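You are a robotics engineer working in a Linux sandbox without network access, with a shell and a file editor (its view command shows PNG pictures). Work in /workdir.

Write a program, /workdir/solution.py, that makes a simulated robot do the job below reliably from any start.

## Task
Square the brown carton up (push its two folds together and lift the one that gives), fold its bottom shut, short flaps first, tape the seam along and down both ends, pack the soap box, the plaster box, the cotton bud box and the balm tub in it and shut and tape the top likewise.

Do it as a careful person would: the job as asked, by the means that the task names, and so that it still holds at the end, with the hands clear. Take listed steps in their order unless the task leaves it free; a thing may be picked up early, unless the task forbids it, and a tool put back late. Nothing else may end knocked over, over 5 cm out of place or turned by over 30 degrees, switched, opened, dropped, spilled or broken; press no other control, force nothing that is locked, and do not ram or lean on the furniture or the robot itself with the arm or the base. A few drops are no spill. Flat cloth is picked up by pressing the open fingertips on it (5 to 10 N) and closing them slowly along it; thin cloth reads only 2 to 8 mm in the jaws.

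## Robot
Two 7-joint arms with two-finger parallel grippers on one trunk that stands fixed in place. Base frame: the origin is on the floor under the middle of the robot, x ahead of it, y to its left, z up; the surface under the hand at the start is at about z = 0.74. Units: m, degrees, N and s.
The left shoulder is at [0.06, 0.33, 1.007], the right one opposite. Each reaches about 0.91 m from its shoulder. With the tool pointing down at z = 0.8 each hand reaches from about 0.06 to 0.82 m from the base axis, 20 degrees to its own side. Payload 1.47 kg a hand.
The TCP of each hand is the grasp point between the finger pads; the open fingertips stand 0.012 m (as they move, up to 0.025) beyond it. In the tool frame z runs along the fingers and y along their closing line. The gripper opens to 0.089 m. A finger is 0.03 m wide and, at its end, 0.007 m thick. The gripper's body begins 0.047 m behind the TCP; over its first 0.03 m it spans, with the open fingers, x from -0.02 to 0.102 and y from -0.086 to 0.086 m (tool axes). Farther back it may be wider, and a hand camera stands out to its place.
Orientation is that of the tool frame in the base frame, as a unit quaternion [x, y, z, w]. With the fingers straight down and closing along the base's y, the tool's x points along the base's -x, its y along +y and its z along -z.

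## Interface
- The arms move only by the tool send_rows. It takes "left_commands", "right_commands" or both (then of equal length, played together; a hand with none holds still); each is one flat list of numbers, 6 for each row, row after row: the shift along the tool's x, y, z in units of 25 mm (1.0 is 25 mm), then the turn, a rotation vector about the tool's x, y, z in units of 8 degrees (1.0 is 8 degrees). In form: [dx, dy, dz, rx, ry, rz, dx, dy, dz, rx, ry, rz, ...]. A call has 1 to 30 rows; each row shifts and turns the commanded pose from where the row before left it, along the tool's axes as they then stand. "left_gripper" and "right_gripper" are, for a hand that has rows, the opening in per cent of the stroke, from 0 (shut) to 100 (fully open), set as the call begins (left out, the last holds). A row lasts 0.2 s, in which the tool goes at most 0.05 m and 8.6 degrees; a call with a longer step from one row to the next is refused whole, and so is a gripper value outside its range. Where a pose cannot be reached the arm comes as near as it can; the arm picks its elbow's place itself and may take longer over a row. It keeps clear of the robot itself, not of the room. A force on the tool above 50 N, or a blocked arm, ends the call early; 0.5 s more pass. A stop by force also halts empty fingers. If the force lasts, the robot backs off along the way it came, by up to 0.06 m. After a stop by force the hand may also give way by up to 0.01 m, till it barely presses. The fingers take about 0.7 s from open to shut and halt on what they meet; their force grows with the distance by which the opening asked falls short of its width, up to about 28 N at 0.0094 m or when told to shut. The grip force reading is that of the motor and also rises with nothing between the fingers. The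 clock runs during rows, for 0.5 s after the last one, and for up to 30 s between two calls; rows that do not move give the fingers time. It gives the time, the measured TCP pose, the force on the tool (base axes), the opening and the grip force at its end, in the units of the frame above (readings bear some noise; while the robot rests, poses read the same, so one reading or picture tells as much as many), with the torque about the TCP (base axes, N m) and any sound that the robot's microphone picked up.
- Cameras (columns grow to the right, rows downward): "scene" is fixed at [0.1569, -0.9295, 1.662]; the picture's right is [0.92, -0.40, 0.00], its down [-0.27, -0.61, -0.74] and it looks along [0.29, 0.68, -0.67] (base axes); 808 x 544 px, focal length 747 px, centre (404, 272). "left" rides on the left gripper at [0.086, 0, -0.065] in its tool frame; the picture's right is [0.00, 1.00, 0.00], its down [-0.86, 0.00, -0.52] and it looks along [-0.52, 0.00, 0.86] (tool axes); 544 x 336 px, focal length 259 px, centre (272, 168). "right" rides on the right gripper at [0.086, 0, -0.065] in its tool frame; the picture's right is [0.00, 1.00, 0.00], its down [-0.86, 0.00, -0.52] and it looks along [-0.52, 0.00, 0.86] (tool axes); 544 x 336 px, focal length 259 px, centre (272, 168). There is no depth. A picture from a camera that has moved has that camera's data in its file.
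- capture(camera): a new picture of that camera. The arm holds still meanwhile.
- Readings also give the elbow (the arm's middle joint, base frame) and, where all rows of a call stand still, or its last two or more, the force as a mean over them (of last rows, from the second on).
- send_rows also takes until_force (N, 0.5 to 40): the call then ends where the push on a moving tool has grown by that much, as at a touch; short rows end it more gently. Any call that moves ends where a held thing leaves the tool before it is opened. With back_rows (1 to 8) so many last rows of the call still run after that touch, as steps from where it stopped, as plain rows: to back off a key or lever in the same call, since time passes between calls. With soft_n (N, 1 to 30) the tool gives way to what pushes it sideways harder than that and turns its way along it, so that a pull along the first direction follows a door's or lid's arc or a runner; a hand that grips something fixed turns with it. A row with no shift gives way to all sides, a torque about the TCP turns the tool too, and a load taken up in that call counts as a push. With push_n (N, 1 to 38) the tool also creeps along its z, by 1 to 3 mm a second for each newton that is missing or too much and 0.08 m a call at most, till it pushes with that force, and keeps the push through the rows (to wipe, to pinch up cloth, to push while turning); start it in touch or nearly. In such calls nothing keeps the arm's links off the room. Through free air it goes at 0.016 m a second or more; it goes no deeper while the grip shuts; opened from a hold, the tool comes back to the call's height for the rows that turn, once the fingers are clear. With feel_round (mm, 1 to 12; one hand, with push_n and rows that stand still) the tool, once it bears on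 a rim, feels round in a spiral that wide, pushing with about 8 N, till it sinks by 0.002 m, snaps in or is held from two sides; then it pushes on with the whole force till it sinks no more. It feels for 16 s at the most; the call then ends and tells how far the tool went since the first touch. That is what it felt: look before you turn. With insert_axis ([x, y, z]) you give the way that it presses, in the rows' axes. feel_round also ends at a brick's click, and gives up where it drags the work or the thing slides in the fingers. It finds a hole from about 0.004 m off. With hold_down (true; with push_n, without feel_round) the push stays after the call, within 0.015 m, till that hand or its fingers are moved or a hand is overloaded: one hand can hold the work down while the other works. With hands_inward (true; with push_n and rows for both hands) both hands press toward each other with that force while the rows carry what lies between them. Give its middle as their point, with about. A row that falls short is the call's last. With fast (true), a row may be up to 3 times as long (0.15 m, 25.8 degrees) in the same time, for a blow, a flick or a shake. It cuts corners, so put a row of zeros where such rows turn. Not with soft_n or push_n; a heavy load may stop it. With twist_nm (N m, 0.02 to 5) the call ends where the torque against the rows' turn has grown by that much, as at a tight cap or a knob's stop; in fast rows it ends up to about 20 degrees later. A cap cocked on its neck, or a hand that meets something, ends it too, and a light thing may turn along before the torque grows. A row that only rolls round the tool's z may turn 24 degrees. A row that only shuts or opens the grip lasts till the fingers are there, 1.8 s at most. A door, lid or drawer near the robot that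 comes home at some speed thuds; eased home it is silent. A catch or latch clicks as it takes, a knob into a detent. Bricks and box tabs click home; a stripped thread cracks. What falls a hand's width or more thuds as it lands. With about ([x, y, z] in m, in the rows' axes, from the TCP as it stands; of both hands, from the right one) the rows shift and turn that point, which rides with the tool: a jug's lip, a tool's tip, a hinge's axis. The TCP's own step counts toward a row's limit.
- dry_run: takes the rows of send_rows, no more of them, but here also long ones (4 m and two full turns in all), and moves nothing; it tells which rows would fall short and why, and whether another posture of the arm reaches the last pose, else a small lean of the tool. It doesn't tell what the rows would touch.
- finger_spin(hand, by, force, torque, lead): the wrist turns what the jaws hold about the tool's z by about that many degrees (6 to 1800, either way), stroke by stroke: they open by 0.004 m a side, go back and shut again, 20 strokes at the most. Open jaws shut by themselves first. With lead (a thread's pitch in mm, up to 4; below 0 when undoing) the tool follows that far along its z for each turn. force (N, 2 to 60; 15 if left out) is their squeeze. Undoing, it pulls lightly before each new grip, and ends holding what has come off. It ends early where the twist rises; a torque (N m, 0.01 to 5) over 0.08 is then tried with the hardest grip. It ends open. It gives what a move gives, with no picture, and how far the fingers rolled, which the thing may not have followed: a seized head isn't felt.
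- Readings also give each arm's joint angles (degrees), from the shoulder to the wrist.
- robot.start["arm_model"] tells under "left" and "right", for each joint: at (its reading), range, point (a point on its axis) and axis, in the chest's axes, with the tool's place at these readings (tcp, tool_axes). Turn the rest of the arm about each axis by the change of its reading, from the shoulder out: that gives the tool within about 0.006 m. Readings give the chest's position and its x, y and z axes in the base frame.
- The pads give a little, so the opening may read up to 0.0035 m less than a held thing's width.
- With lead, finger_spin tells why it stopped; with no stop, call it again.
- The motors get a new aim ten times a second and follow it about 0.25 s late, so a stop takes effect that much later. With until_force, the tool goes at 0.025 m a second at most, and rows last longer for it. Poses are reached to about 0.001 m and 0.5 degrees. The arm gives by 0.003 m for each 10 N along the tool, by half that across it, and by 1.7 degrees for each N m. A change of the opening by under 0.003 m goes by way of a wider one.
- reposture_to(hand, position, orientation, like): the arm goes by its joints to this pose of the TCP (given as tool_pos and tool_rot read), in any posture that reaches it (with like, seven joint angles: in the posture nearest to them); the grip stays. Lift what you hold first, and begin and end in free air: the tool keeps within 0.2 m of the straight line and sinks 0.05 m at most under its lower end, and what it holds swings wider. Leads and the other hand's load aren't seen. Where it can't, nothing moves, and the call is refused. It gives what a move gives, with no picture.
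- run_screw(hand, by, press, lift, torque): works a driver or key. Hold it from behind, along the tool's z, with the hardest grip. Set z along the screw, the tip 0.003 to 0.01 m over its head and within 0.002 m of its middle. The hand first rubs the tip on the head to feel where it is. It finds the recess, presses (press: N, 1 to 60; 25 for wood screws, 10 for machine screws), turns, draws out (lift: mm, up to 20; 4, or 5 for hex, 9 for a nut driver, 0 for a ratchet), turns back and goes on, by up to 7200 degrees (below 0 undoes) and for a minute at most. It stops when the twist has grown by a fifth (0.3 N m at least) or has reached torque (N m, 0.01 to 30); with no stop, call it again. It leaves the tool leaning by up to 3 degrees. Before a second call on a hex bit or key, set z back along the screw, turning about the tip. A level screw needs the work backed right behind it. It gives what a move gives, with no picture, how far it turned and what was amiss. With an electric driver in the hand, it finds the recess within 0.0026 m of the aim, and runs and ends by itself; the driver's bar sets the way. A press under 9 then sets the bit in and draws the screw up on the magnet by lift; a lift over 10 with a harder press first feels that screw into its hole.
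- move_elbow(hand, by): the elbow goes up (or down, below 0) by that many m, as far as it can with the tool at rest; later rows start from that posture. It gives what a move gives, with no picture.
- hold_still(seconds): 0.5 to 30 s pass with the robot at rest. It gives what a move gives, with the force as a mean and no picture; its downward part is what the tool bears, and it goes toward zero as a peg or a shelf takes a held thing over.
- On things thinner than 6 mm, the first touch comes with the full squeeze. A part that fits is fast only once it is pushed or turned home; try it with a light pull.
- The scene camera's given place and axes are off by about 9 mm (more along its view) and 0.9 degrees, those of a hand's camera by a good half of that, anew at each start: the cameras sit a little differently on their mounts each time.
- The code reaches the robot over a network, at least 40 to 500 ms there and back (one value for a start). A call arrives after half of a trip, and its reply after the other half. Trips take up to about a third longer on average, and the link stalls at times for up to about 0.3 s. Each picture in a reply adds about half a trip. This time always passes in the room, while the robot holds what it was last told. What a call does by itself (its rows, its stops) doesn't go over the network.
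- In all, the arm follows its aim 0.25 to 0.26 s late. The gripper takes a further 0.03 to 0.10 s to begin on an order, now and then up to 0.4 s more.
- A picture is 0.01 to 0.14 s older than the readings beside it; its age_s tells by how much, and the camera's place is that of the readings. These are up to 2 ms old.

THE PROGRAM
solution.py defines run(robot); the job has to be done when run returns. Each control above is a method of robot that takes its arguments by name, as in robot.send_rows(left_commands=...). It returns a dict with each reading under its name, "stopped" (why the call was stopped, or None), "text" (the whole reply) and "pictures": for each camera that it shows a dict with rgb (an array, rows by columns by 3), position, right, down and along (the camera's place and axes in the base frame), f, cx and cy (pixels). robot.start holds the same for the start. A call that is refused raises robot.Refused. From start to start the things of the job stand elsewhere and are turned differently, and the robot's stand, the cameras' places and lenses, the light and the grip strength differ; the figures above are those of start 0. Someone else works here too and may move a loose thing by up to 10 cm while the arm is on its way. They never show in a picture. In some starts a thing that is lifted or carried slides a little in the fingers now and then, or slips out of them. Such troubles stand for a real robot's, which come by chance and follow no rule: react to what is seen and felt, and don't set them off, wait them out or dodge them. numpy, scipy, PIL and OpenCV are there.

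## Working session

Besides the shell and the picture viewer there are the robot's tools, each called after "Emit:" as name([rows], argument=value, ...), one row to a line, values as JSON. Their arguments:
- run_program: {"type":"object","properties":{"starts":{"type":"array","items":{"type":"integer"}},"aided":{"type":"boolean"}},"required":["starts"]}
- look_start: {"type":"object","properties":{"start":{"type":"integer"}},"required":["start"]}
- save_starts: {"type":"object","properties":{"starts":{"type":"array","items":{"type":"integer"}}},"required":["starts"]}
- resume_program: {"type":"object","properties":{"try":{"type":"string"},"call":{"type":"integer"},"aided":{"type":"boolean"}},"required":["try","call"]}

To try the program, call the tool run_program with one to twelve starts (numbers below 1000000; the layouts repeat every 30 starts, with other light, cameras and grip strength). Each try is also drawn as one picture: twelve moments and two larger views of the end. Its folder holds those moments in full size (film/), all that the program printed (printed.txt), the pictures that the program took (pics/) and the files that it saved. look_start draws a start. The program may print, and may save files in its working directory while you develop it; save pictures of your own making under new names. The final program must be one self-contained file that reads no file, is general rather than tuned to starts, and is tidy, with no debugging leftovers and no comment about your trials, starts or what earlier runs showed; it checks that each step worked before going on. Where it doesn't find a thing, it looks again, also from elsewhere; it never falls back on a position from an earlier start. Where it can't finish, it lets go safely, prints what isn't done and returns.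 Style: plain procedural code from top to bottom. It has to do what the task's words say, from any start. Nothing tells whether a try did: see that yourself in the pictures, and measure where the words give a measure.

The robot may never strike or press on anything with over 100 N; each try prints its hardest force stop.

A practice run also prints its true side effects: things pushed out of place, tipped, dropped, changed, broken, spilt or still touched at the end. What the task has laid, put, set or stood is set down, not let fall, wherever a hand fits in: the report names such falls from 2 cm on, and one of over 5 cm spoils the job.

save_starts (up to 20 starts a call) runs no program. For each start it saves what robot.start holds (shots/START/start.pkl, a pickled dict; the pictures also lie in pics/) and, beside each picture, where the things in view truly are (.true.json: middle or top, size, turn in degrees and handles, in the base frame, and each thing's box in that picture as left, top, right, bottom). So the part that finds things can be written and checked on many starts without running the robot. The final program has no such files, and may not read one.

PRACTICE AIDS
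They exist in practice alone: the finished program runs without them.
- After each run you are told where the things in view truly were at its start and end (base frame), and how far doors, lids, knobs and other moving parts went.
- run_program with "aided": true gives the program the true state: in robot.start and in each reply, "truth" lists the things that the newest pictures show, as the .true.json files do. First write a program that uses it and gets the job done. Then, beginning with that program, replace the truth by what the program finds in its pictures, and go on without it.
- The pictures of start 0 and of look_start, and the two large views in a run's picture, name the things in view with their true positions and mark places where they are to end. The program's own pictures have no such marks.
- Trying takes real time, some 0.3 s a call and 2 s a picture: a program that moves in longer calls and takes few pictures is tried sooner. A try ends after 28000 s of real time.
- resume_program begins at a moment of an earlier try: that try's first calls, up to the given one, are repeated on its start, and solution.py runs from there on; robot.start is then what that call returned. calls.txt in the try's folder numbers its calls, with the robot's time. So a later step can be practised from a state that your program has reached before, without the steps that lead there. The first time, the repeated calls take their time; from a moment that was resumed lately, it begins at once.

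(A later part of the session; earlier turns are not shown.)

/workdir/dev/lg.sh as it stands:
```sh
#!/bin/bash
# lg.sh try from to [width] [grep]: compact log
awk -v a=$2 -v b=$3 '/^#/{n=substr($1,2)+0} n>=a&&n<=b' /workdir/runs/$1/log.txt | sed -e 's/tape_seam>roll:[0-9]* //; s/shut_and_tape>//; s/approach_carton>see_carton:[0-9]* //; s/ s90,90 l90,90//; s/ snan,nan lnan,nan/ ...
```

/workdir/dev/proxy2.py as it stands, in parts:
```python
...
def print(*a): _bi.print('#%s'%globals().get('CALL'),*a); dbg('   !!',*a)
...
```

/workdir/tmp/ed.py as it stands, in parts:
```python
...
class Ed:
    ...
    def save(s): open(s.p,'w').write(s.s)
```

```bash
cd /workdir && cat dev/proxy2.py | head -120; sed -n '/^def gun_shape/,/^def good_shape/p' src/b_see.py
```

```text
# ---- practice-only wrapper: records and logs replies, replays them when resuming ----
import pickle as _pk, builtins as _bi, traceback as _tb, sys as _sys
_LOG=open('log.txt','w'); _TR={}
def dbg(*a): _bi.print(*a,file=_LOG); _LOG.flush()
def _f(p,k=1): return ','.join('%.0f'%(x*k) for x in p)
_NAMES=['%s wall'%n for n in ('left','right','front','back')]+['%s %s flap'%(n,e) for e in ('bottom','top') for n in ('left','right','front','back')]
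def _better(b,T):
    if not b: return b
    for e in ('bottom','top'): b[e]=[T.get('brown carton %s %s flap'%(n,e),{}).get('now',0) for n in ('left','right','front','back')]
    idx=[];P=[]
    for k,n in enumerate(_NAMES):
        t=T.get('brown carton'+('' if n=='front wall' else ' '+n))
        if t: idx.append(k); P.append(t['centre'])
    if len(idx)<3: return b
    def mk(p): u=turn(Z,p[3])@Y; return dict(b,mid=p[:3],u=u,v=np.cross(u,Z))
    p=np.array([*b['mid'],-np.degrees(np.arctan2(b['u'][0],b['u'][1]))]); f=lambda p:(np.array([x.mean(0) for x in carton_shape(mk(p))])[idx]-P).ravel()
    r=f(p); J=np.column_stack([f(p+d)-r for d in np.eye(4)*1e-3])*1e3
    return mk(p-np.linalg.lstsq(J,r,rcond=None)[0])
def _truth(T):
    o=[]; D={t['name']:t for t in T}
    try:
        b=_better(true_box(D),D)
        if b: o.append('B[%s] y%.0f W%.0f %s s%s l%s'%(_f(b['mid'],1000),np.degrees(np.arctan2(b['v'][1],b['v'][0])),b['angle'],b['stance'][:2],_f(b['short']),_f(b['long'])))
    except NameError: pass
    return ' '.join(o),D
class _Proxy:
    def __init__(s,robot,src,n):
        s.r=robot; s.Refused=robot.Refused; s.n=n; s.i=0; s.f=open('rec.pkl','wb'); s.old=[]
        if src:
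            with open(src,'rb') as f:
                try:
                    while True: s.old.append(_pk.load(f))
                except EOFError: pass
            s.start=s.old.pop(0)
        else: s.start=robot.start
        _pk.dump(s.start,s.f); s.warned=0; s.last={}
    def __getattr__(s,name):
        def call(**kw):
            if _STOP and s.i>_N+(330 if _RDROP else 170): raise _End()
            s.i+=1; globals()['CALL']=s.i; name_=name
            fr=[(f.name,f.lineno) for f in _tb.extract_stack()[:-1] if 'solution' in f.filename]
            fr=[f for f in fr if f[0] not in ('run','go','play','sweep','shift','photo','g','<listcomp>','<lambda>','attempt')]
            if s.i<=s.n:
                nm,k,rep=s.old[s.i-1][:3]
                same=nm==name and k.keys()==kw.keys() and all((np.shape(k[a])==np.shape(kw[a]) and np.allclose(k[a],kw[a],atol=0.06 if a!='like' else 3)) if not isinstance(k[a],str) else k[a]==kw[a] for a in k)
                if not same and s.warned<3: s.warned+=1; _bi.print('REPLAY MISMATCH at call',s.i,nm,name)
                kw=k; name_=nm
            else:
                try: rep=getattr(s.r,name)(**kw)
                except s.Refused as e: rep=('refused',str(e))
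            keep={k:S[k] for k in ('box','held','work','mount','home') if k in S}
            _pk.dump((name_,kw,rep,fr,keep),s.f); s.f.flush()
            where='>'.join(f[0] for f in fr[-2:])+':%d'%(fr[-1][1] if fr else 0)
            if isinstance(rep,tuple): dbg('#%d'%s.i,where,'REFUSED',rep[1]); raise s.Refused(rep[1])
            tr,D=_truth(rep.get('truth',[])); _TR.update(D); line='#%d %s'%(s.i,where)
            if name_=='capture': line+=' PIC '+kw['camera']
            else:
                line+=' t%.0f'%rep['time_s']
                for h in HANDS:
                    F=rep[h+'_contact_force']
                    if h+'_commands' in kw or kw.get('hand')==h or norm(F)>2.5: line+=' %s[%s] F[%s] w%.0f'%(h[0].upper(),_f(rep[h+'_tool_pos'],1000),_f(F),1000*rep[h+'_width'])
                if name_=='reposture_to': line+=' q'+_f(rep[kw['hand']+'_joint angles'])
            if tr!=s.last.get('B'): line+=' '+tr; s.last['B']=tr
            for n,t in D.items():
                if n in GOODS or n=='red tape gun':
                    x='%s[%s] y%.0f t%.0f'%(n.split()[-2][:3],_f(t['centre'],1000),t['yaw'],t['tilt']); o=s.last.get(n)
                    if o is None or (norm(np.array(t['centre'])-o)>.0025 and (name_=='capture' or n in GOODS or 'roll' not in where)): line+=' '+x; s.last[n]=np.array(t['centre'])
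            if 'heard' in rep['text']: line+=' <%s>'%rep['text'].split('heard:')[-1].split('\n')[0].strip()
            if rep['stopped']: line+=' STOP '+rep['stopped'][11:70]
            if 'out of reach' in rep['text']: line+=' SHORT '+[l for l in rep['text'].split('\n') if 'out of reach' in l][0][:200]
            dbg(line)
            return rep
        return call
_rs=roller_state
def roller_state(box,lean):
    st=_rs(box,lean); dbg('      b%.0f s%.0f h%.0f v%.0f f%.1f a%.0f'%(lean,st['s']*1e3,st['height']*1e3,st['aside']*1e3,norm(st['force']),st['angle'])); return st
def _box(b): return 'B[%s] y%.0f W%.0f %s f%s'%(_f(b['mid'],1000),np.degrees(np.arctan2(b['v'][1],b['v'][0])),b['angle'],b['stance'][:2],_f(b[upper_end(b)]))
def _pose(g): return '[%s] y%.0f up%s'%(_f(g[0],1000),np.degrees(np.arctan2(g[1][1,0],g[1][0,0])),_f(g[1][2],10))
def _wrap(name,show):
    f=globals()[name]
    def g(*a,**k):
        r=f(*a,**k); dbg('   =%s'%name[:6],show(r,*a) if r is not None or name=='see_held_gun' else None,'q%s'%S.get('q')); return r
    globals()[name]=g
_wrap('carton_in',lambda r,*a:_box(r)); _wrap('gun_in',lambda r,*a:_pose(r)); _wrap('good_in',lambda r,*a:_pose(r))
_wrap('calibrate',lambda r,*a:_box(r)+' '+' '.join(_f(m[:3],1000)+'/'+_f(m[3:],10) for m in S['mount'].values()))
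_wrap('see_held_gun',lambda r:str(r)+' roller %s tau %.0f grip %s'%(_f(S['held'][0]+S['held'][1]@ROLLER,1000),np.degrees(np.arctan2(S['held'][1][2,0],S['held'][1][0,0])),_f(S['held'][1].T@([0,0,.0245]-S['held'][0]),1000)))
_wrap('taped',lambda r,*a:r)
_play=play
_RS={}
def play(paths,widths=None,**o):
    global _DROP
    if _RDROP and 'done' not in _RS:
        fr=[f.name for f in _tb.extract_stack()]
        if _RDROP[0] in fr and S['holding']:
            if 'k' not in _RS:
                rng=np.random.default_rng(int(S['robot'].start['pictures']['scene']['rgb'].sum())+len(str(_RDROP))); _RS.update(k=rng.choice(_RDROP[1]),f=rng.uniform(.1,.9),n=0); dbg('   RDROP',_RS)
            if _RS['n']==_RS['k']: _DROP=(CALL+1,max(1,int(_RS['f']*len(next(iter(paths.values())))))); _RS['done']=1
            _RS['n']+=1
    if _DROP and globals().get('CALL',0)+1==_DROP[0]:
        h=_DROP[2] if len(_DROP)>2 else list(S['holding'])[0]; k=_DROP[1]; w=reading(h,'width')
        _play({a:p[:k] for a,p in paths.items()})
        p=(paths[h][k:]+paths[h][-1:]*8)[:2]; p+=[shifted(p[-1],Z*.02*min(i,3)) for i in range(1,8)]
        try: note(S['robot'].send_rows(**{h+'_commands':commands(S[h],p),h+'_gripper':float(min(100,(w+(.05 if w<.03 else .012))/.00089))}))
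        finally: S[h]=measured(h)
        return _play({h:[S[h]]*5},{h:0})
    return _play(paths,widths,**o)
def print(*a): _bi.print('#%s'%globals().get('CALL'),*a); dbg('   !!',*a)
class _End(Exception): pass
if _STOP:
    _sf=globals()[_STOP]
    def _stop(*a,**k):
        r=_sf(*a,**k)
        if globals().get('CALL',0)>_N+2: raise _End()
        return r
    globals()[_STOP]=_stop
_run=run
def run(robot):
    try: _run(_Proxy(robot,_SRC,_N))
def gun_shape(gun, names=("handle", "roll", "roller")):
    """The named parts of the tape gun."""
    if "gun parts" not in S:
        handle = [slab([-0.1525, -0.0275, -0.0155] + 0.003 * (1 - e), *np.diag([0.129, 0.021, 0.031] - 0.006 * (1 - e))) for e in np.eye(3)]
        S["gun parts"] = {"handle": np.vstack(handle), "roll": drum(GUN_HUB, 0.054, 0.025), "roller": drum(ROLLER, ROLLER_R, 0.028)}
    return [gun[0] + S["gun parts"][name] @ gun[1].T for name in names]


def gun_seen(view, names, gun):
    """The named parts of the tape gun, less what its side plate hides of them in a view."""
    eye = (view["position"] - gun[0]) @ gun[1]
    if unit(eye)[2] > -0.6:
        return gun_shape(gun, names)
    bare = {"handle": (-1, [-0.038, 1, 1]), "roll": ([-1, 0.024, -1], 1), "roller": (-1, 1)}
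    shadows = [eye + (part - eye) * (eye[2] + GUN_HALF) / (eye[2] - part[:, 2:]) for part in gun_shape((0, np.eye(3)), names)]
    return [gun[0] + np.clip(shadow, *bare[name]) @ gun[1].T for name, shadow in zip(names, shadows)]


def good_shape(name, good):
```

```bash
cd /workdir && cat src/b_see.py | sed -n 1,364p | grep -n "^def " ; sed -n '/^def gun_in/,/^def see_held_gun/p' src/b_see.py; ls runs/078_start8/pics | tr '\n' ' '
```

```text
6:def slab(origin, *edges):
10:def drum(middle, radius, half):
15:def carton_shape(box):
32:def gun_shape(gun, names=("handle", "roll", "roller")):
40:def gun_seen(view, names, gun):
50:def good_shape(name, good):
56:def leaning(foot, yaw):
61:def drawings(leaflet):
68:def board(leaflet, half):
73:def nudge_pose(pose, by):
77:def upper_end(box):
81:def folded(box, *angles):
86:def nudge_box(box, by):
96:def photo(hand):
109:def coloured(view, name):
114:def evidence(own, unknown=False):
119:def camera(view):
125:def project(view, points):
131:def blobs(view, mask, height):
139:def silhouette(view, parts):
146:def outline(view, parts):
166:def edges(field, at, normals, reach):
178:def fit(sights, nudge, guess, spread):
210:def locate(sights, nudge, guesses, spread, least):
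224:def carton_sights(views):
229:def carton_in(views, boxes, least, reach=0.12):
236:def see_carton(hands, others=()):
246:def calibrate(views, box):
258:def far_flap_down(view, box):
266:def taped(view, box):
283:def leaflet_in(view):
292:def resting(view, mask, shape, anchor, tilts, floor):
302:def leeway(views):
307:def gun_in(views, guesses):
322:def gun_guesses(view, tilts, floor=TABLE):
326:def held(seat):
332:def see_held_gun():
350:def good_evidence(view, name):
358:def good_in(views, name, floor=TRAY_TOP, tilts=(np.eye(3), turn(Y, 90), turn(X, 90))):
def gun_in(views, guesses):
    """The tape gun near one of the guesses."""
    sights = []
    for view in views:
        red, card, carton = coloured(view, "red"), coloured(view, "card"), silhouette(view, carton_shape(S["box"]))
        sights += [(view, evidence(red, view["black"]), partial(gun_seen, view, ["handle"])),
                   (view, evidence(red | card & ~carton, view["black"] | card), partial(gun_seen, view, ["handle", "roll", "roller"]))]
    gun = locate(sights, nudge_pose, guesses, leeway(views), 35 * len(views))
    if gun and len(views) > 1:
        # Rolled over about the line from its handle to its hub, the gun has nearly the same outline.
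        axes = gun[1] @ turn(GUN_HUB - GUN_GRIP, 180)
        gun = locate(sights, nudge_pose, [gun, (gun[0] + (gun[1] - axes) @ GUN_HUB, axes)], leeway(views), 35 * len(views))
    return gun


def gun_guesses(view, tilts, floor=TABLE):
    return resting(view, coloured(view, "red"), gun_shape, GUN_GRIP, tilts, floor)


def held(seat):
    """The gun's pose in tool axes, for the place of its grip and three angles."""
    axes = turn(Z, seat[4]) @ turn(X, seat[5]) @ turn(Y, -seat[3]) @ np.diag([1.0, -1, -1])
    return seat[:3] - axes @ GUN_GRIP, axes


def see_held_gun():
000_left.json 000_left.png 000_right.json 000_right.png 000_scene.json 000_scene.png 006_right.json 006_right.png 012_left.json 012_left.png 015_left.json 015_left.png 016_right.json 016_right.png 021_left.json 021_left.png 022_right.json 022_right.png 054_left.json 054_left.png 055_right.json 055_right.png 061_left.json 061_left.png 062_right.json 062_right.png 072_left.json 072_left.png 073_right.json 073_right.png 087_left.json 087_left.png 088_right.json 088_right.png 098_left.json 098_left.png 099_right.json 099_right.png 105_left.json 105_left.png 106_right.json 106_right.png 117_right.json 117_right.png 122_right.json 122_right.png 125_right.json 125_right.png 134_right.json 134_right.png 149_left.json 149_left.png 152_right.json 152_right.png 158_right.json 158_right.png 160_right.json 160_right.png 163_right.json 163_right.png 165_right.json 165_right.png 168_right.json 168_right.png 187_right.json 187_right.png 191_left.json 191_left.png 197_right.json 197_right.png 199_right.json 199_right.png 202_right.json 202_right.png 221_right.json 221_right.png 225_left.json 225_left.png 230_right.json 230_right.png 233_right.json 233_right.png 235_right.json 235_right.png 237_right.json 237_right.png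 240_right.json 240_right.png 259_right.json 259_right.png 263_left.json 263_left.png 268_right.json 268_right.png 270_right.json 270_right.png 274_right.json 274_right.png 302_right.json 302_right.png 304_right.json 304_right.png 306_right.json 306_right.png 308_right.json 308_right.png 312_right.json 312_right.png 330_left.json 330_left.png 334_right.json 334_right.png 339_right.json 339_right.png 341_right.json 341_right.png 362_right.json 362_right.png 364_right.json 364_right.png 367_right.json 367_right.png 369_right.json 369_right.png 
```

```bash
cd /workdir && python - <<'P'
from PIL import Image
ims=[Image.open(f'runs/078_start8/pics/{n}_right.png') for n in ('163','168')]+[Image.open(f'runs/078_start7/pics/{n}') for n in sorted(__import__('os').listdir('runs/078_start7/pics')) if n.endswith('right.png') and 160<=int(n[:3])<=172][-2:]
W,H=ims[0].size
m=Image.new('RGB',(2*W,2*H))
for i,im in enumerate(ims): m.paste(im,(i%2*W,i//2*H))
m.save('tmp/m.png')
P
bash dev/lg.sh 078_start8 138 150 220; bash dev/lg.sh 078_start8 238 247 220
```

```text
#138 look_down>swing:279 t326 R[566,-105,1068] F[0,0,1] w89 q16,-10,11,127,-43,26,61
#139 look_down>grip:263 t328 R[566,-105,1068] F[0,0,-1] w89
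#140 find_leaflet>look_down:710 PIC right
#141 reach_in>swing:279 t331 R[498,-33,1020] F[0,1,0] w89 q32,17,0,85,4,86,114
#142 reach_in>grip:263 t332 R[498,-33,1020] F[0,1,1] w78
#143 advance>touch:320 t337 R[594,-33,1019] F[0,0,0] w78 B[411,-129,866] y-2 W87 bo s89,89 l53,53
#144 advance>touch:320 t341 R[593,-34,933] F[0,-1,0] w78
#145 advance>touch:320 t342 R[593,-34,933] F[-2,0,-1] w78
#146 advance>touch:320 t343 R[593,-34,933] F[0,0,0] w78
#147 seize>reach_in:1495 t346 R[583,-33,867] F[-1,1,1] w78 STOP row 3 (right hand): the force on the tool changed by as muc !! Trouble: a hand met something on its way
#148 let_go:1343 t348 R[594,-34,933] F[0,1,0] w78
#149 let_go:1343 t349 R[594,-33,933] F[0,0,0] w78
#150 let_go:1343 t350 R[594,-33,933] F[0,1,0] w78

#238 reach_in>swing:279 t528 R[568,-104,1036] F[0,-1,0] w89 q22,4,8,106,-20,57,-1
#239 reach_in>swing:279 t530 R[485,-34,1020] F[0,0,0] w89 q30,17,3,85,5,88,-64
#240 reach_in>grip:263 t532 R[485,-34,1020] F[0,0,0] w78
#241 advance>touch:320 t537 R[599,-34,1020] F[0,1,0] w78 B[411,-129,866] y-2 W87 bo s89,89 l53,53
#242 advance>touch:320 t542 R[598,-33,932] F[0,0,0] w78
#243 advance>touch:320 t542 R[598,-33,932] F[1,0,-1] w78
#244 advance>touch:320 t543 R[598,-33,932] F[0,1,0] w78
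#245 seize>reach_in:1495 t548 R[577,-36,834] F[0,-1,1] w78
#246 seize>grip:263 t550 R[578,-36,836] F[0,0,3] w61 tap[572,1,792] y-81 t92
#247 carry_high>draw_out:1508 t554 R[599,-33,931] F[0,0,-4] w54 tap[588,3,882] y-81 t100
```

View /workdir/tmp/m.png

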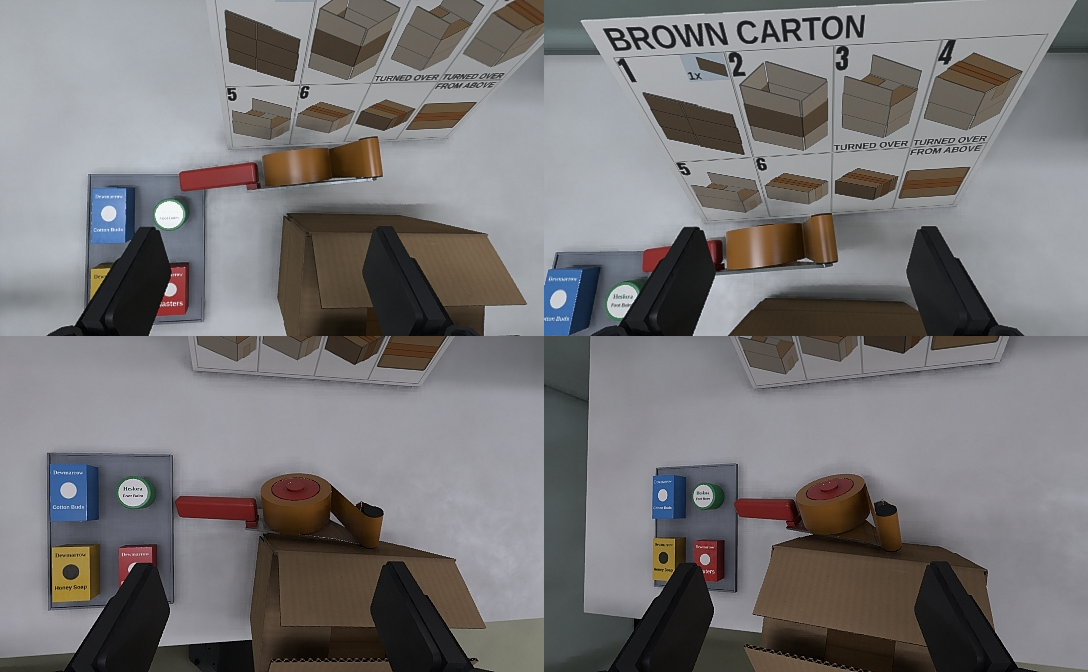

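```bash
cd /workdir && python - <<'P'
import pickle
def load(p):
    o=[]
    with open(p,'rb') as f:
        try:
            while True:o.append(pickle.load(f))
        except EOFError: pass
    return o
r=load('runs/078_start23/rec.pkl')
for i in (153,154): print(i,r[i][2]['text'][:1400]); print()
print(r[154][4]['home'], r[154][4]['work'])
P
bash dev/lg.sh 078_start23 149 160 220; bash dev/lg.sh 078_start26 112 200 200 'RDROP|=gun_in|reach_in:|!!|STOP|seize|shove|tap\[|look_twice>swing'
```

```text
153 time_s: 372.6
left_tool_pos: [0.3503, 0.4195, 1.0599]
left_tool_rot: [1.0, 0.001, -0.002, 0.0]
left_contact_force: [0.0, 0.5, 0.0]
left_moment: [0.0, 0.0, 0.0]
left_width: 0.0888
left_gripper_force: 0.0
left_joint angles: [-15.9, -34.3, -1.0, 132.4, -0.5, 82.0, -16.5]
left_elbow: [-0.0585, 0.2985, 1.2787]
right_tool_pos: [0.5879, -0.4588, 0.8557]
right_tool_rot: [0.902, 0.095, 0.246, 0.341]
right_contact_force: [0.0, -0.4, -3.4]
right_moment: [0.09, 0.19, -0.02]
right_width: 0.055
right_gripper_force: 27.0
right_joint angles: [64.9, 49.2, -61.6, 131.9, 72.9, -4.6, -63.1]
right_elbow: [0.2029, -0.136, 1.1803]
right joints allow a turn about the tool's z of: [240.0, -250.0]
chest position: [0.0002, -0.0002, 1.007]
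chest axes: [[1.0, 0.0, -0.0001], [0.0, 1.0, 0.0001], [0.0001, -0.0001, 1.0]]

154 time_s: 374.6
left_tool_pos: [0.3501, 0.4196, 1.0599]
left_tool_rot: [1.0, 0.001, -0.001, 0.001]
left_contact_force: [-0.6, 0.3, 0.5]
left_moment: [0.02, -0.03, 0.01]
left_width: 0.0888
left_gripper_force: 0.0
left_joint angles: [-15.9, -34.3, -1.0, 132.4, -0.5, 82.0, -16.5]
left_elbow: [-0.0585, 0.2985, 1.2787]
right_tool_pos: [0.593, -0.4637, 0.8362]
right_tool_rot: [0.901, 0.085, 0.254, 0.342]
right_contact_force: [-0.5, 0.5, -4.1]
right_moment: [0.13, 0.22, -0.03]
right_width: 0.055
right_gripper_force: 27.2
right_joint angles: [54.6, 45.2, -50.3, 130.0, 71.9, -13.7, -63.9]
right_elbow: [0.2263, -0.166, 1.1897]
right joints allow a turn about the tool's z of: [260.0, -280.0]
the right wrist leant on something, up to 57 N
chest position: [0.0001, -0.0001, 1.007]
chest axes: [[1.0, 0.0, 0.0], [0.0, 1.0, 0.0], [0.0, 0.0, 1.0]]
hardest press of base, trunk or arm so far: 56 N
stops so far: 1
stopped in row 2 (right hand): the arm was blocked (hand on something outside); the commanded pose is now the measured one

(array([ 0.58471541, -0.42352333,  0.769     ]), array([[ 0.99124028, -0.13207081,  0.        ],
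       [ 0.13207081,  0.99124028,  0.        ],
       [ 0.        ,  0.        ,  1.        ]])) [ 0.48217757 -0.135       0.74      ]
#149 seize>reach_in:1495 t355 R[631,173,830] F[0,-1,1] w78 tap[635,246,801] y-87 t90
#150 seize>grip:263 t357 R[632,173,830] F[0,-1,3] w58
#151 set_down>carry_low:1551 t360 R[631,173,878] F[0,0,-4] w55 tap[638,246,840] y-91 t85
#152 set_down>carry_low:1552 t366 R[692,-242,876] F[0,1,-4] w55 B[493,-133,866] y-6 W87 bo s89,89 l53,53 tap[734,-183,839] y-121 t84
#153 set_down>carry_low:1552 t373 R[588,-459,856] F[0,0,-3] w55 B[492,-125,866] y-7 W87 bo s89,89 l53,53 tap[661,-482,826] y178 t52
#154 fetch_gun>set_down:1584 t375 R[593,-464,836] F[0,0,-4] w55 B[497,-125,866] y-7 W87 bo snan,89 l53,53 tap[666,-488,808] y177 t52 STOP row 2 (right hand): the arm was blocked (hand on something 
#155 fetch_gun>set_down:1584 t376 L[350,421,1060] F[-1,0,-1] w89 R[594,-464,836] F[0,0,-4] w55 B[496,-125,866] y-7 W87 bo snan,89 l53,53 !! Trouble: the arm met something
#156 let_go:1341 t377 R[593,-463,871] F[0,0,-4] w55 B[495,-124,866] y-7 W87 bo s89,89 l53,53 tap[666,-487,843] y177 t52
#157 let_go:1347 t383 R[629,175,1047] F[0,0,-4] w55 B[485,-59,866] y0 W90 bo s87,87 l53,53 tap[637,247,1008] y-91 t84
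#158 let_go:1348 t385 R[631,176,908] F[1,0,-4] w55 tap[639,248,870] y-91 t84
#159 let_go:1349 t389 R[631,175,839] F[0,0,-3] w55 B[485,-60,866] y0 W90 bo s87,nan l53,53 tap[639,248,801] y-91 t84 STOP row 2 (right hand): the force on the tool changed by as muc
#160 release>grip:263 t391 R[631,175,840] F[1,-1,3] w71 tap[646,246,799] y-94 t90

#112 bring_gun>advance:315 t278 L[402,-167,942] F[-2,2,13] w61 R[488,-105,1171] F[0,1,-4] w22 tap[496,-24,1085] y85 t90
#114 bring_gun>advance:315 t282 L[402,-168,942] F[-1,0,12] w60 R[470,-67,1225] F[0,0,1] w0 !! Trouble: a thing slipped out of the right hand
#127 find_stray>swing:279 t314 L[414,274,1068] F[-1,0,0] w89 q15,-32,1,133,-13,70,22 tap[550,454,781] y-72 t90
#130 look_twice>swing:279 t319 R[413,-48,1098] F[0,0,1] w89 q46,-22,3,126,-31,58,62
#132 look_twice>swing:279 t321 R[407,-140,1100] F[0,0,0] w89 q32,-43,0,146,-13,42,43
#133 find_stray>look_twice:1399 PIC right =gun_in None q13
#134 look_twice>swing:279 t330 R[524,26,1107] F[1,0,-1] w89 q36,8,8,90,-20,67,49 B[417,-136,866] y-4 W88 bo s89,89 l53,53
#136 look_twice>swing:279 t332 R[402,33,1094] F[0,0,0] w89 q48,-12,13,121,-44,58,79 B[417,-137,866] y-4 W88 bo s89,89 l53,53
#137 find_stray>look_twice:1399 PIC right =gun_in None q34
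#138 look_twice>swing:279 t339 R[472,-228,1101] F[-1,0,0] w89 q23,-31,0,135,-26,52,31
#140 look_twice>swing:279 t341 R[464,-351,1101] F[0,-1,0] w89 q-9,-39,0,142,20,46,-15
#141 find_stray>look_twice:1399 PIC right =gun_in None q24
#142 look_twice>swing:279 t344 R[474,-475,1115] F[0,0,0] w89 q-19,-17,-5,114,10,72,-26 B[417,-137,866] y-4 W88 bo snan,89 l53,53
#144 look_twice>swing:279 t346 R[348,-463,1097] F[0,1,0] w89 q-43,-55,1,149,30,63,-49 B[417,-137,866] y-4 W88 bo s89,89 l53,53
#145 find_stray>look_twice:1399 PIC right =gun_in None q24
#146 look_twice>swing:279 t349 R[384,-271,1097] F[-1,0,0] w89 q7,-39,1,133,4,74,5
#147 look_twice>swing:279 t351 R[332,-71,1111] F[0,0,0] w89 q54,-24,3,120,-22,82,57
#149 look_twice>swing:279 t353 R[324,-198,1109] F[0,0,0] w89 q26,-56,1,144,0,68,29
#150 find_stray>look_twice:1399 PIC right =gun_in None q19 !! Trouble: the tape gun is not to be seen
#161 look_twice>swing:279 t376 R[336,-133,1108] F[0,0,0] w89 q51,-34,1,129,-24,80,52
#163 look_twice>swing:279 t378 R[327,-259,1107] F[0,0,0] w89 q11,-62,0,147,5,69,13
#164 find_stray>look_twice:1399 PIC right =gun_in None q18
#165 look_twice>swing:279 t382 R[524,24,1106] F[1,0,-1] w89 q34,8,11,90,-20,67,49 B[417,-136,866] y-4 W88 bo s89,89 l53,53
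#167 look_twice>swing:279 t385 R[402,33,1094] F[0,0,0] w89 q47,-12,13,121,-44,58,79 B[417,-137,866] y-4 W88 bo s89,89 l53,53
#168 find_stray>look_twice:1399 PIC right =gun_in None q35
#169 look_twice>swing:279 t393 R[472,-227,1101] F[-1,0,0] w89 q23,-31,0,135,-26,52,32
#171 look_twice>swing:279 t395 R[464,-350,1101] F[0,-1,1] w89 q-9,-39,0,142,20,46,-15
#172 find_stray>look_twice:1399 PIC right =gun_in None q19
#173 look_twice>swing:279 t399 R[474,-473,1116] F[0,0,-1] w89 q-20,-17,-4,114,11,72,-26 B[417,-137,866] y-4 W88 bo snan,89 l53,53
#175 look_twice>swing:279 t402 R[349,-464,1097] F[0,0,0] w89 q-43,-55,0,149,30,64,-49 B[417,-137,866] y-4 W88 bo s89,89 l53,53
#176 find_stray>look_twice:1399 PIC right =gun_in None q19
#177 look_twice>swing:279 t405 R[384,-273,1097] F[0,0,0] w89 q7,-39,0,133,4,74,4
#178 look_twice>swing:279 t407 R[332,-72,1111] F[-1,0,0] w89 q54,-24,3,120,-22,82,58
#180 look_twice>swing:279 t410 R[324,-198,1109] F[0,0,1] w89 q26,-56,1,144,0,68,29
#181 find_stray>look_twice:1399 PIC right =gun_in None q12 !! Trouble: the tape gun is not to be seen
#192 look_twice>swing:279 t437 R[336,-133,1109] F[0,0,0] w89 q51,-34,0,129,-24,80,53
#194 look_twice>swing:279 t439 R[327,-258,1108] F[0,0,0] w89 q11,-62,0,147,5,69,13
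#195 find_stray>look_twice:1399 PIC right =gun_in None q19
#196 look_twice>swing:279 t443 R[439,-157,1154] F[0,-1,0] w89 q24,-26,4,118,-8,68,31 B[417,-136,866] y-4 W88 bo s89,89 l53,53
#197 look_twice>swing:279 t445 R[525,25,1106] F[0,0,0] w89 q34,9,10,90,-20,68,49
#199 look_twice>swing:279 t447 R[402,32,1094] F[0,-1,0] w89 q48,-13,12,121,-44,57,79 B[417,-137,866] y-4 W88 bo s89,89 l53,53
#200 find_stray>look_twice:1399 PIC right =gun_in None q43
```

```bash
cd /workdir && python - <<'P'
import json,glob,numpy as np
for s in range(30):
    f=sorted(glob.glob(f'shots/{s}/pics/*.true.json')); T={}
    for g in f:
        for t in json.load(open(g))['things']: T[t['name']]=t
    c=T['brown carton']['centre']
    G=np.array([T[n]['centre'] for n in ('soap box','plaster box','cotton bud box','balm tub') if n in T])
    wx,wy=max(0.405,c[0]-0.087),max(-0.135,c[1]-0.155)
    other=[n for n in T if 'carton' not in n and n not in ('soap box','plaster box','cotton bud box','balm tub','red tape gun')]
    print(s,'c',c[:2],'work %.3f %.3f'%(wx,wy),'goods x %.3f..%.3f y %.3f..%.3f'%(G[:,0].min(),G[:,0].max(),G[:,1].min(),G[:,1].max()),[(n,T[n].get('centre')) for n in other][:3])
P
```

```text
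0 c [0.421, -0.005] work 0.405 -0.135 goods x 0.374..0.496 y 0.215..0.305 []
1 c [0.371, -0.055] work 0.405 -0.135 goods x 0.433..0.563 y 0.271..0.373 [('goods board', [0.497, 0.322, 0.744]), ('leaflet', [0.705, -0.127, 0.873])]
2 c [0.421, -0.055] work 0.405 -0.135 goods x 0.337..0.488 y 0.280..0.421 [('goods board', [0.411, 0.351, 0.744])]
3 c [0.371, -0.055] work 0.405 -0.135 goods x 0.421..0.549 y 0.257..0.356 [('goods board', [0.486, 0.306, 0.744]), ('leaflet', [0.736, -0.127, 0.873])]
4 c [0.571, -0.055] work 0.484 -0.135 goods x 0.520..0.644 y 0.169..0.261 [('goods board', [0.583, 0.215, 0.744])]
5 c [0.571, -0.005] work 0.484 -0.135 goods x 0.524..0.646 y 0.215..0.305 [('goods board', [0.586, 0.26, 0.744])]
6 c [0.471, -0.055] work 0.405 -0.135 goods x 0.424..0.546 y 0.165..0.255 [('goods board', [0.486, 0.21, 0.744])]
7 c [0.521, -0.055] work 0.434 -0.135 goods x 0.474..0.596 y 0.165..0.255 [('goods board', [0.536, 0.21, 0.744])]
8 c [0.421, -0.055] work 0.405 -0.135 goods x 0.374..0.496 y 0.165..0.255 [('goods board', [0.436, 0.21, 0.744]), ('leaflet', [0.713, -0.127, 0.873])]
9 c [0.521, -0.055] work 0.434 -0.135 goods x 0.524..0.675 y 0.274..0.418 []
10 c [0.371, -0.005] work 0.405 -0.135 goods x 0.304..0.428 y 0.339..0.431 [('leaflet', [0.718, -0.075, 0.873])]
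11 c [0.521, -0.055] work 0.434 -0.135 goods x 0.474..0.596 y 0.165..0.255 [('goods board', [0.536, 0.21, 0.744])]
12 c [0.471, -0.005] work 0.405 -0.135 goods x 0.424..0.546 y 0.215..0.305 [('goods board', [0.486, 0.26, 0.744])]
13 c [0.571, -0.055] work 0.484 -0.135 goods x 0.524..0.646 y 0.165..0.255 [('goods board', [0.586, 0.21, 0.744])]
14 c [0.471, -0.055] work 0.405 -0.135 goods x 0.424..0.546 y 0.165..0.255 []
15 c [0.471, -0.055] work 0.405 -0.135 goods x 0.424..0.546 y 0.165..0.255 [('goods board', [0.486, 0.21, 0.744])]
16 c [0.471, -0.055] work 0.405 -0.135 goods x 0.424..0.546 y 0.165..0.255 []
17 c [0.471, 0.045] work 0.405 -0.110 goods x 0.424..0.546 y 0.265..0.355 [('goods board', [0.486, 0.31, 0.744]), ('leaflet', [0.837, -0.014, 0.873])]
18 c [0.421, -0.055] work 0.405 -0.135 goods x 0.374..0.496 y 0.165..0.255 [('goods board', [0.436, 0.21, 0.744])]
19 c [0.421, -0.055] work 0.405 -0.135 goods x 0.374..0.496 y 0.165..0.255 []
20 c [0.571, -0.055] work 0.484 -0.135 goods x 0.574..0.671 y 0.265..0.392 [('leaflet', [0.876, -0.118, 0.873])]
21 c [0.471, -0.055] work 0.405 -0.135 goods x 0.418..0.544 y 0.172..0.266 [('goods board', [0.482, 0.219, 0.744])]
22 c [0.571, 0.045] work 0.484 -0.110 goods x 0.524..0.646 y 0.265..0.355 []
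23 c [0.568, -0.004] work 0.481 -0.135 goods x 0.616..0.751 y 0.325..0.434 [('goods board', [0.683, 0.379, 0.744])]
24 c [0.471, -0.055] work 0.405 -0.135 goods x 0.560..0.684 y 0.253..0.345 [('goods board', [0.621, 0.299, 0.744])]
25 c [0.471, -0.055] work 0.405 -0.135 goods x 0.372..0.495 y 0.253..0.345 []
26 c [0.371, -0.055] work 0.405 -0.135 goods x 0.309..0.442 y 0.280..0.386 [('goods board', [0.376, 0.333, 0.744]), ('leaflet', [0.72, -0.122, 0.873])]Traceback (most recent call last):
  File "<stdin>", line 6, in <module>
KeyError: 'brown carton'
```

```bash
cd /workdir && cat dev/stray.py; cat tmp/ed.py; cat dev/preset.py; sed -n '/^def leaning/,/^def nudge_pose/p' src/b_see.py
```

```text
# stray.py: kinematic trial of the recoveries for many fallen poses
import sys,time; sys.argv,args=['x'],sys.argv[1:]
exec(open('/workdir/dev/fake.py').read().split("if __name__")[0])
S=G['S']; X,Y,Z=np.eye(3); turn=G['turn']
class Stop(Exception): pass
def trial(c,stance,name,pose,leaf):
    setup(c); r=Fake(c,8); S.clear()
    S.update({"robot": r, "now": r.start, "heard": [], "white": {}, "holding": {}, "way out": {h: [] for h in G['HANDS']},"astray": name, "stance": stance, "rolled": False, "strips": [], "packed": {},"reached":[]})
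    S.update({h:G['measured'](h) for h in G['HANDS']}); x,y=c
    S.update(work=A([max(0.405, x - 0.087), max(-0.135, y - 0.155), .74]), back=A([x + 0.185, y - 0.05, .74]),shelf=A([x+.19,y-.235,1.245]),home=(A([x+.06,y-.41,.769]),turn(Z,5)))
    r.obs['shelf']=(A([x+.39,y-.72,1.44]),np.eye(3),A([.2,.515,.195]))
    L=G['leaning'](A([x+leaf[0],y+leaf[1],.74]),leaf[2]); S['leaflet']=G['board'](L,.21); G['leaflet_in']=lambda v:L; r.obs['leaflet']=(L[0]+L[1]@[.16,0,-.003],L[1],A([.16,.21,.003]))
    mid=G['work_spot'](stance)+Z*G['MIDDLE'][stance]; S['box']=dict(mid=mid,u=Y,v=X,angle=90.,stance=stance,bottom=A([90.]*4) if stance=='upright' else A([86,86,53,53.]),top=A([86,86,53,53.]) if stance=='upright' and name=='tape gun' else np.zeros(4))
    PC=np.vstack(G['carton_shape'](S['box'])); r.obs['carton']=((PC.min(0)+PC.max(0))/2,np.eye(3),(PC.max(0)-PC.min(0))/2)
    thing=(A([mid[0]+pose[0][0],mid[1]+pose[0][1],pose[0][2]]),pose[1])
    parts=G['gun_shape'](thing) if name=='tape gun' else G['good_shape'](name,thing)
    P=np.vstack(parts); P=np.vstack([P]+[(p+p.mean(0))/2 for p in parts]); at=P-mid
    if G['distances'](P).min()<.002 or ((abs(at[:,0])<.08)&(abs(at[:,1])<.115)).any() or thing[0][0]<c[0]-.16: return None
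    if args[0]=='leaf' and G['distances'](P).min()>.03: return None
    S['leaflet']=G['board'](G['leaning'](S['back'],0),.27); n=[0]; did=[]
    def find_stray(hand,nm,near):
        n[0]+=1
        if n[0]>1: raise Stop()
        G['photo']=lambda h:0; G['gun_guesses']=lambda *a:[]; G['gun_in']=lambda *a:thing; G['good_in']=lambda *a:thing
        t=O['find_stray'](hand,nm,thing[0]); G['good_in']=lambda *a:None; return t
    G['find_stray']=find_stray; G['good_in']=lambda *a:None
    def seize(hand,point,closings,width,*how):
        G['reading']=lambda h,nm: width if nm=='width' else O['reading'](h,nm)
        ok=O['seize'](hand,point,closings,width,*how)
        if ok: did.append('seize')
        return ok
    def shove(*a): did.append('shove'); p=S[a[0]][0]; return O['shove'](*a)
    G['seize'],G['shove']=seize,shove
    try: (G['fetch_gun'](mid) if name=='tape gun' else G['fetch_good'](name,mid)); did.append('handy')
    except Stop: pass
    except G['Trouble'] as t: did.append('FAIL '+str(t)[:30])
    return ' '.join(did),' '.join(str(k)[-24:]+':'+','.join('%s=%d'%x for x in v.items()) for k,v in r.bad.items())
O={k:G[k] for k in ('seize','shove','reading','find_stray')}
if args[0]=='211':
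    print(trial((.371,-.055),'bottom up','tape gun',([.609-.405,-.3+.135,.767],turn(Z,-85)@turn(X,180)),eval(args[1]))); sys.exit()
rng=np.random.default_rng(int(args[1])); k=0
while k<int(args[2]):
    c=(rng.choice([.371,.421,.471,.521,.571]),rng.choice([-.055,-.005,.045])); yaw=rng.uniform(-180,180)
    if args[0] in('gun','leaf'):
        name='tape gun'; stance=rng.choice(['bottom up','upright']); kind=rng.choice(['up','down','rollup','rolldown'],p=[.4,.3,.15,.15]); p=[rng.uniform(-.05,.25),rng.uniform(-.42,.25)]
        if args[0]=='leaf': p=[rng.uniform(.12,.36),rng.uniform(-.3,.25)]
        if rng.random()<.7: yaw=rng.choice([-90,90,0])+rng.normal(0,25)
        R={'up':np.eye(3),'down':turn(X,180),'rollup':turn(Y,-22)@turn(X,-90),'rolldown':turn(Y,-7)@turn(X,90)}[kind]; z={'up':.769,'down':.769,'rollup':.789,'rolldown':.785}[kind]
    else:
        name=rng.choice(list(G['GOODS'])); stance='upright'; kind=rng.choice(['flat','edge','end'],p=[.5,.3,.2]); p=[rng.uniform(-.1,.2),rng.uniform(-.1,.25)]
        R={'flat':np.eye(3),'edge':turn(Y,90),'end':turn(X,90)}[kind]; z=.74+np.abs(R[2])@G['GOODS'][name]/2
    t0=time.time(); o=trial(c,stance,name,([*p,z],turn(Z,yaw)@R),(rng.uniform(.195,.28),rng.uniform(-.1,-.04),rng.uniform(-10,10)))
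    if o: k+=1; print('c%.2f,%.2f %s %s %s at %.2f,%.2f y%.0f: %s | %s (%.0fs)'%(*c,stance[:2],name[:4],kind,*p,yaw,*o,time.time()-t0),flush=True)
"""tiny edit helpers"""
class Ed:
    def __init__(s,p): s.p='/workdir/'+p; s.s=open(s.p).read()
    def sub(s,a,b,all=False):
        assert s.s.count(a)==1 or (all and s.s.count(a)),(s.s.count(a),a)
        s.s=s.s.replace(a,b); return s
    def block(s,start,end,new):
        i=s.s.index(start); j=s.s.index(end,i) if end else len(s.s); s.s=s.s[:i]+new+s.s[j:]; return s
    def save(s): open(s.p,'w').write(s.s)
# preset.py try 'python statements' : dev solution.py that starts in mid-job, with the survey redone from the try's pictures
exec(open('/workdir/dev/leaf.py').read())
import subprocess
class R:
    def capture(s,camera): return {'pictures':{camera:s.p}}
d=glob.glob('/workdir/runs/%s*'%sys.argv[1])[0]; F=[f for f in sorted(glob.glob(d+'/pics/*.png')) if '/000_' not in f][:4]
S['robot']=r=R(); S['white']={}; S['mount']={h:np.zeros(6) for h in ('left','right')}; V=[]
for f in F: r.p=raw(f); V.append(G['photo'](f.split('_')[-1][:-4]))
flat={"u":Y,"v":X,"angle":2.0,"stance":"lying","bottom":np.zeros(4),"top":np.zeros(4)}
box=G['carton_in'](V[:1],[{**flat,"mid":s} for s in G['blobs'](V[0],G['coloured'](V[0],'card'),.747)],42,.03); S['box']=box=G['calibrate'](V,box); x,y=G['front_wall'](box)[:2]
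home=G['level'](G['gun_in'](V[:1],G['gun_guesses'](V[0],[np.eye(3)])) or (A([x+.08,y-.4,.769]),np.eye(3))); print(x,y,home[0],G['heading'](home[1]))
subprocess.run('bash dev/mk.sh see',shell=True,cwd='/workdir'); s=open('/workdir/solution.py').read()
pre='''    array, float32 = np.array, np.float32
    S.update(mount=%r, white=%r, home=%r); x, y = %r, %r
    S.update(work=np.array([max(0.405, x - 0.087), max(-0.135, y - 0.155), TABLE]), back=np.array([x + 0.185, y - 0.05, TABLE]), shelf=np.array([x + 0.19, y - 0.235, 1.245]))
    S["leaflet"] = board(leaning(S["back"], 0), 0.27)
    def preset(stance, bottom, astray, first, last):
        S.update(stance=stance, astray=astray, box=dict(mid=work_spot(stance) + Z * MIDDLE[stance], u=Y, v=X, angle=90., stance=stance, bottom=np.full(4, bottom), top=np.zeros(4)))
        S["lost at"] = S["box"]["mid"] + [0, -.2 if astray == "tape gun" else .15, 0]
        steps[:] = steps[first:last]; step, once = steps[0][1], [1]
        def broken(*a):
            if once and once.pop(): raise Trouble("preset")
            step(*a)
        steps[0] = (steps[0][0], broken, *steps[0][2:])
    %s
'''%(S['mount'],S['white'],home,float(x),float(y),sys.argv[2])
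open('/workdir/solution.py','w').write(s.replace('    while steps and attempt(',pre+'    while steps and attempt('))
def leaning(foot, yaw):
    """The pose of the leaflet that stands behind the carton: in the middle of its foot, with x up its face."""
    return foot, turn(Z, yaw) @ turn(Y, -54)


def drawings(leaflet):
    """The two rows of brown drawings on the leaflet."""
    hexagon = np.column_stack([cos(np.arange(0, 360, 60)), sin(np.arange(0, 360, 60)), np.zeros(6)])
    return [leaflet[0] + ([up, aside, 0] + hexagon * [half, 0.052, 0]) @ leaflet[1].T
            for (up, half), aside in product(((0.069, 0.036), (0.2, 0.055)), (-0.153, -0.051, 0.051, 0.153))]


def board(leaflet, half):
    """The room that the leaflet takes up, to half a width on each side."""
    return leaflet[0] + slab(-half * Y, 0.33 * X, 2 * half * Y, -0.15 * Z) @ leaflet[1].T


def nudge_pose(pose, by):
```

View /workdir/runs/078_start26/film/11_685s.png

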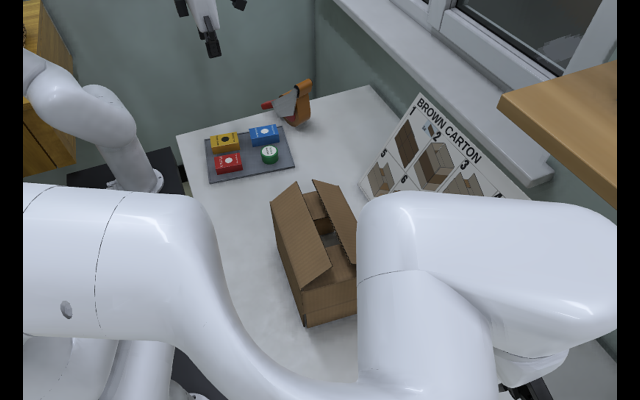

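```bash
cd /workdir && python - <<'P'
import json,numpy as np,cv2
from PIL import Image
out=[]
for s in (0,4,17,22,26,23):
    j=json.load(open(f'shots/{s}/pics/000_scene.json')); im=cv2.imread(f'shots/{s}/pics/000_scene.png')
    if s==0: print(j)
    g=lambda *k:[j[a] for a in k if a in j][0]
    P=np.array(g('position','pos'));r=np.array(j['right']);d=np.array(j['down']);a=np.array(g('along','forward'));f=g('f','fx')
    xs=np.arange(1.0,0.15,-0.0025); ys=np.arange(0.7,-0.9,-0.0025)
    XX,YY=np.meshgrid(xs,ys,indexing='ij'); Q=np.stack([XX,YY,XX*0+.74],-1)-P
    u=(Q@r)/(Q@a)*f+j['cx']; v=(Q@d)/(Q@a)*f+j['cy']
    o=cv2.remap(im,u.astype('f4'),v.astype('f4'),1)
    for y in (-.7,-.6,-.5,.5): cv2.line(o,(int((0.7-y)/.0025),0),(int((0.7-y)/.0025),400),(0,0,255),1)
    cv2.putText(o,str(s),(5,20),0,.7,(0,255,0),2); out.append(o)
cv2.imwrite('tmp/m.png',np.vstack([np.hstack(out[i:i+2]) for i in (0,2,4)]))
P
```

```text
{'position': [0.1569, -0.9295, 1.662], 'right': [0.9182, -0.3962, 0.0], 'down': [-0.2654, -0.615, -0.7425], 'along': [0.2942, 0.6818, -0.6698], 'f': 747.3, 'cx': 404.0, 'cy': 272.0, 'age_s': 0.05}
```

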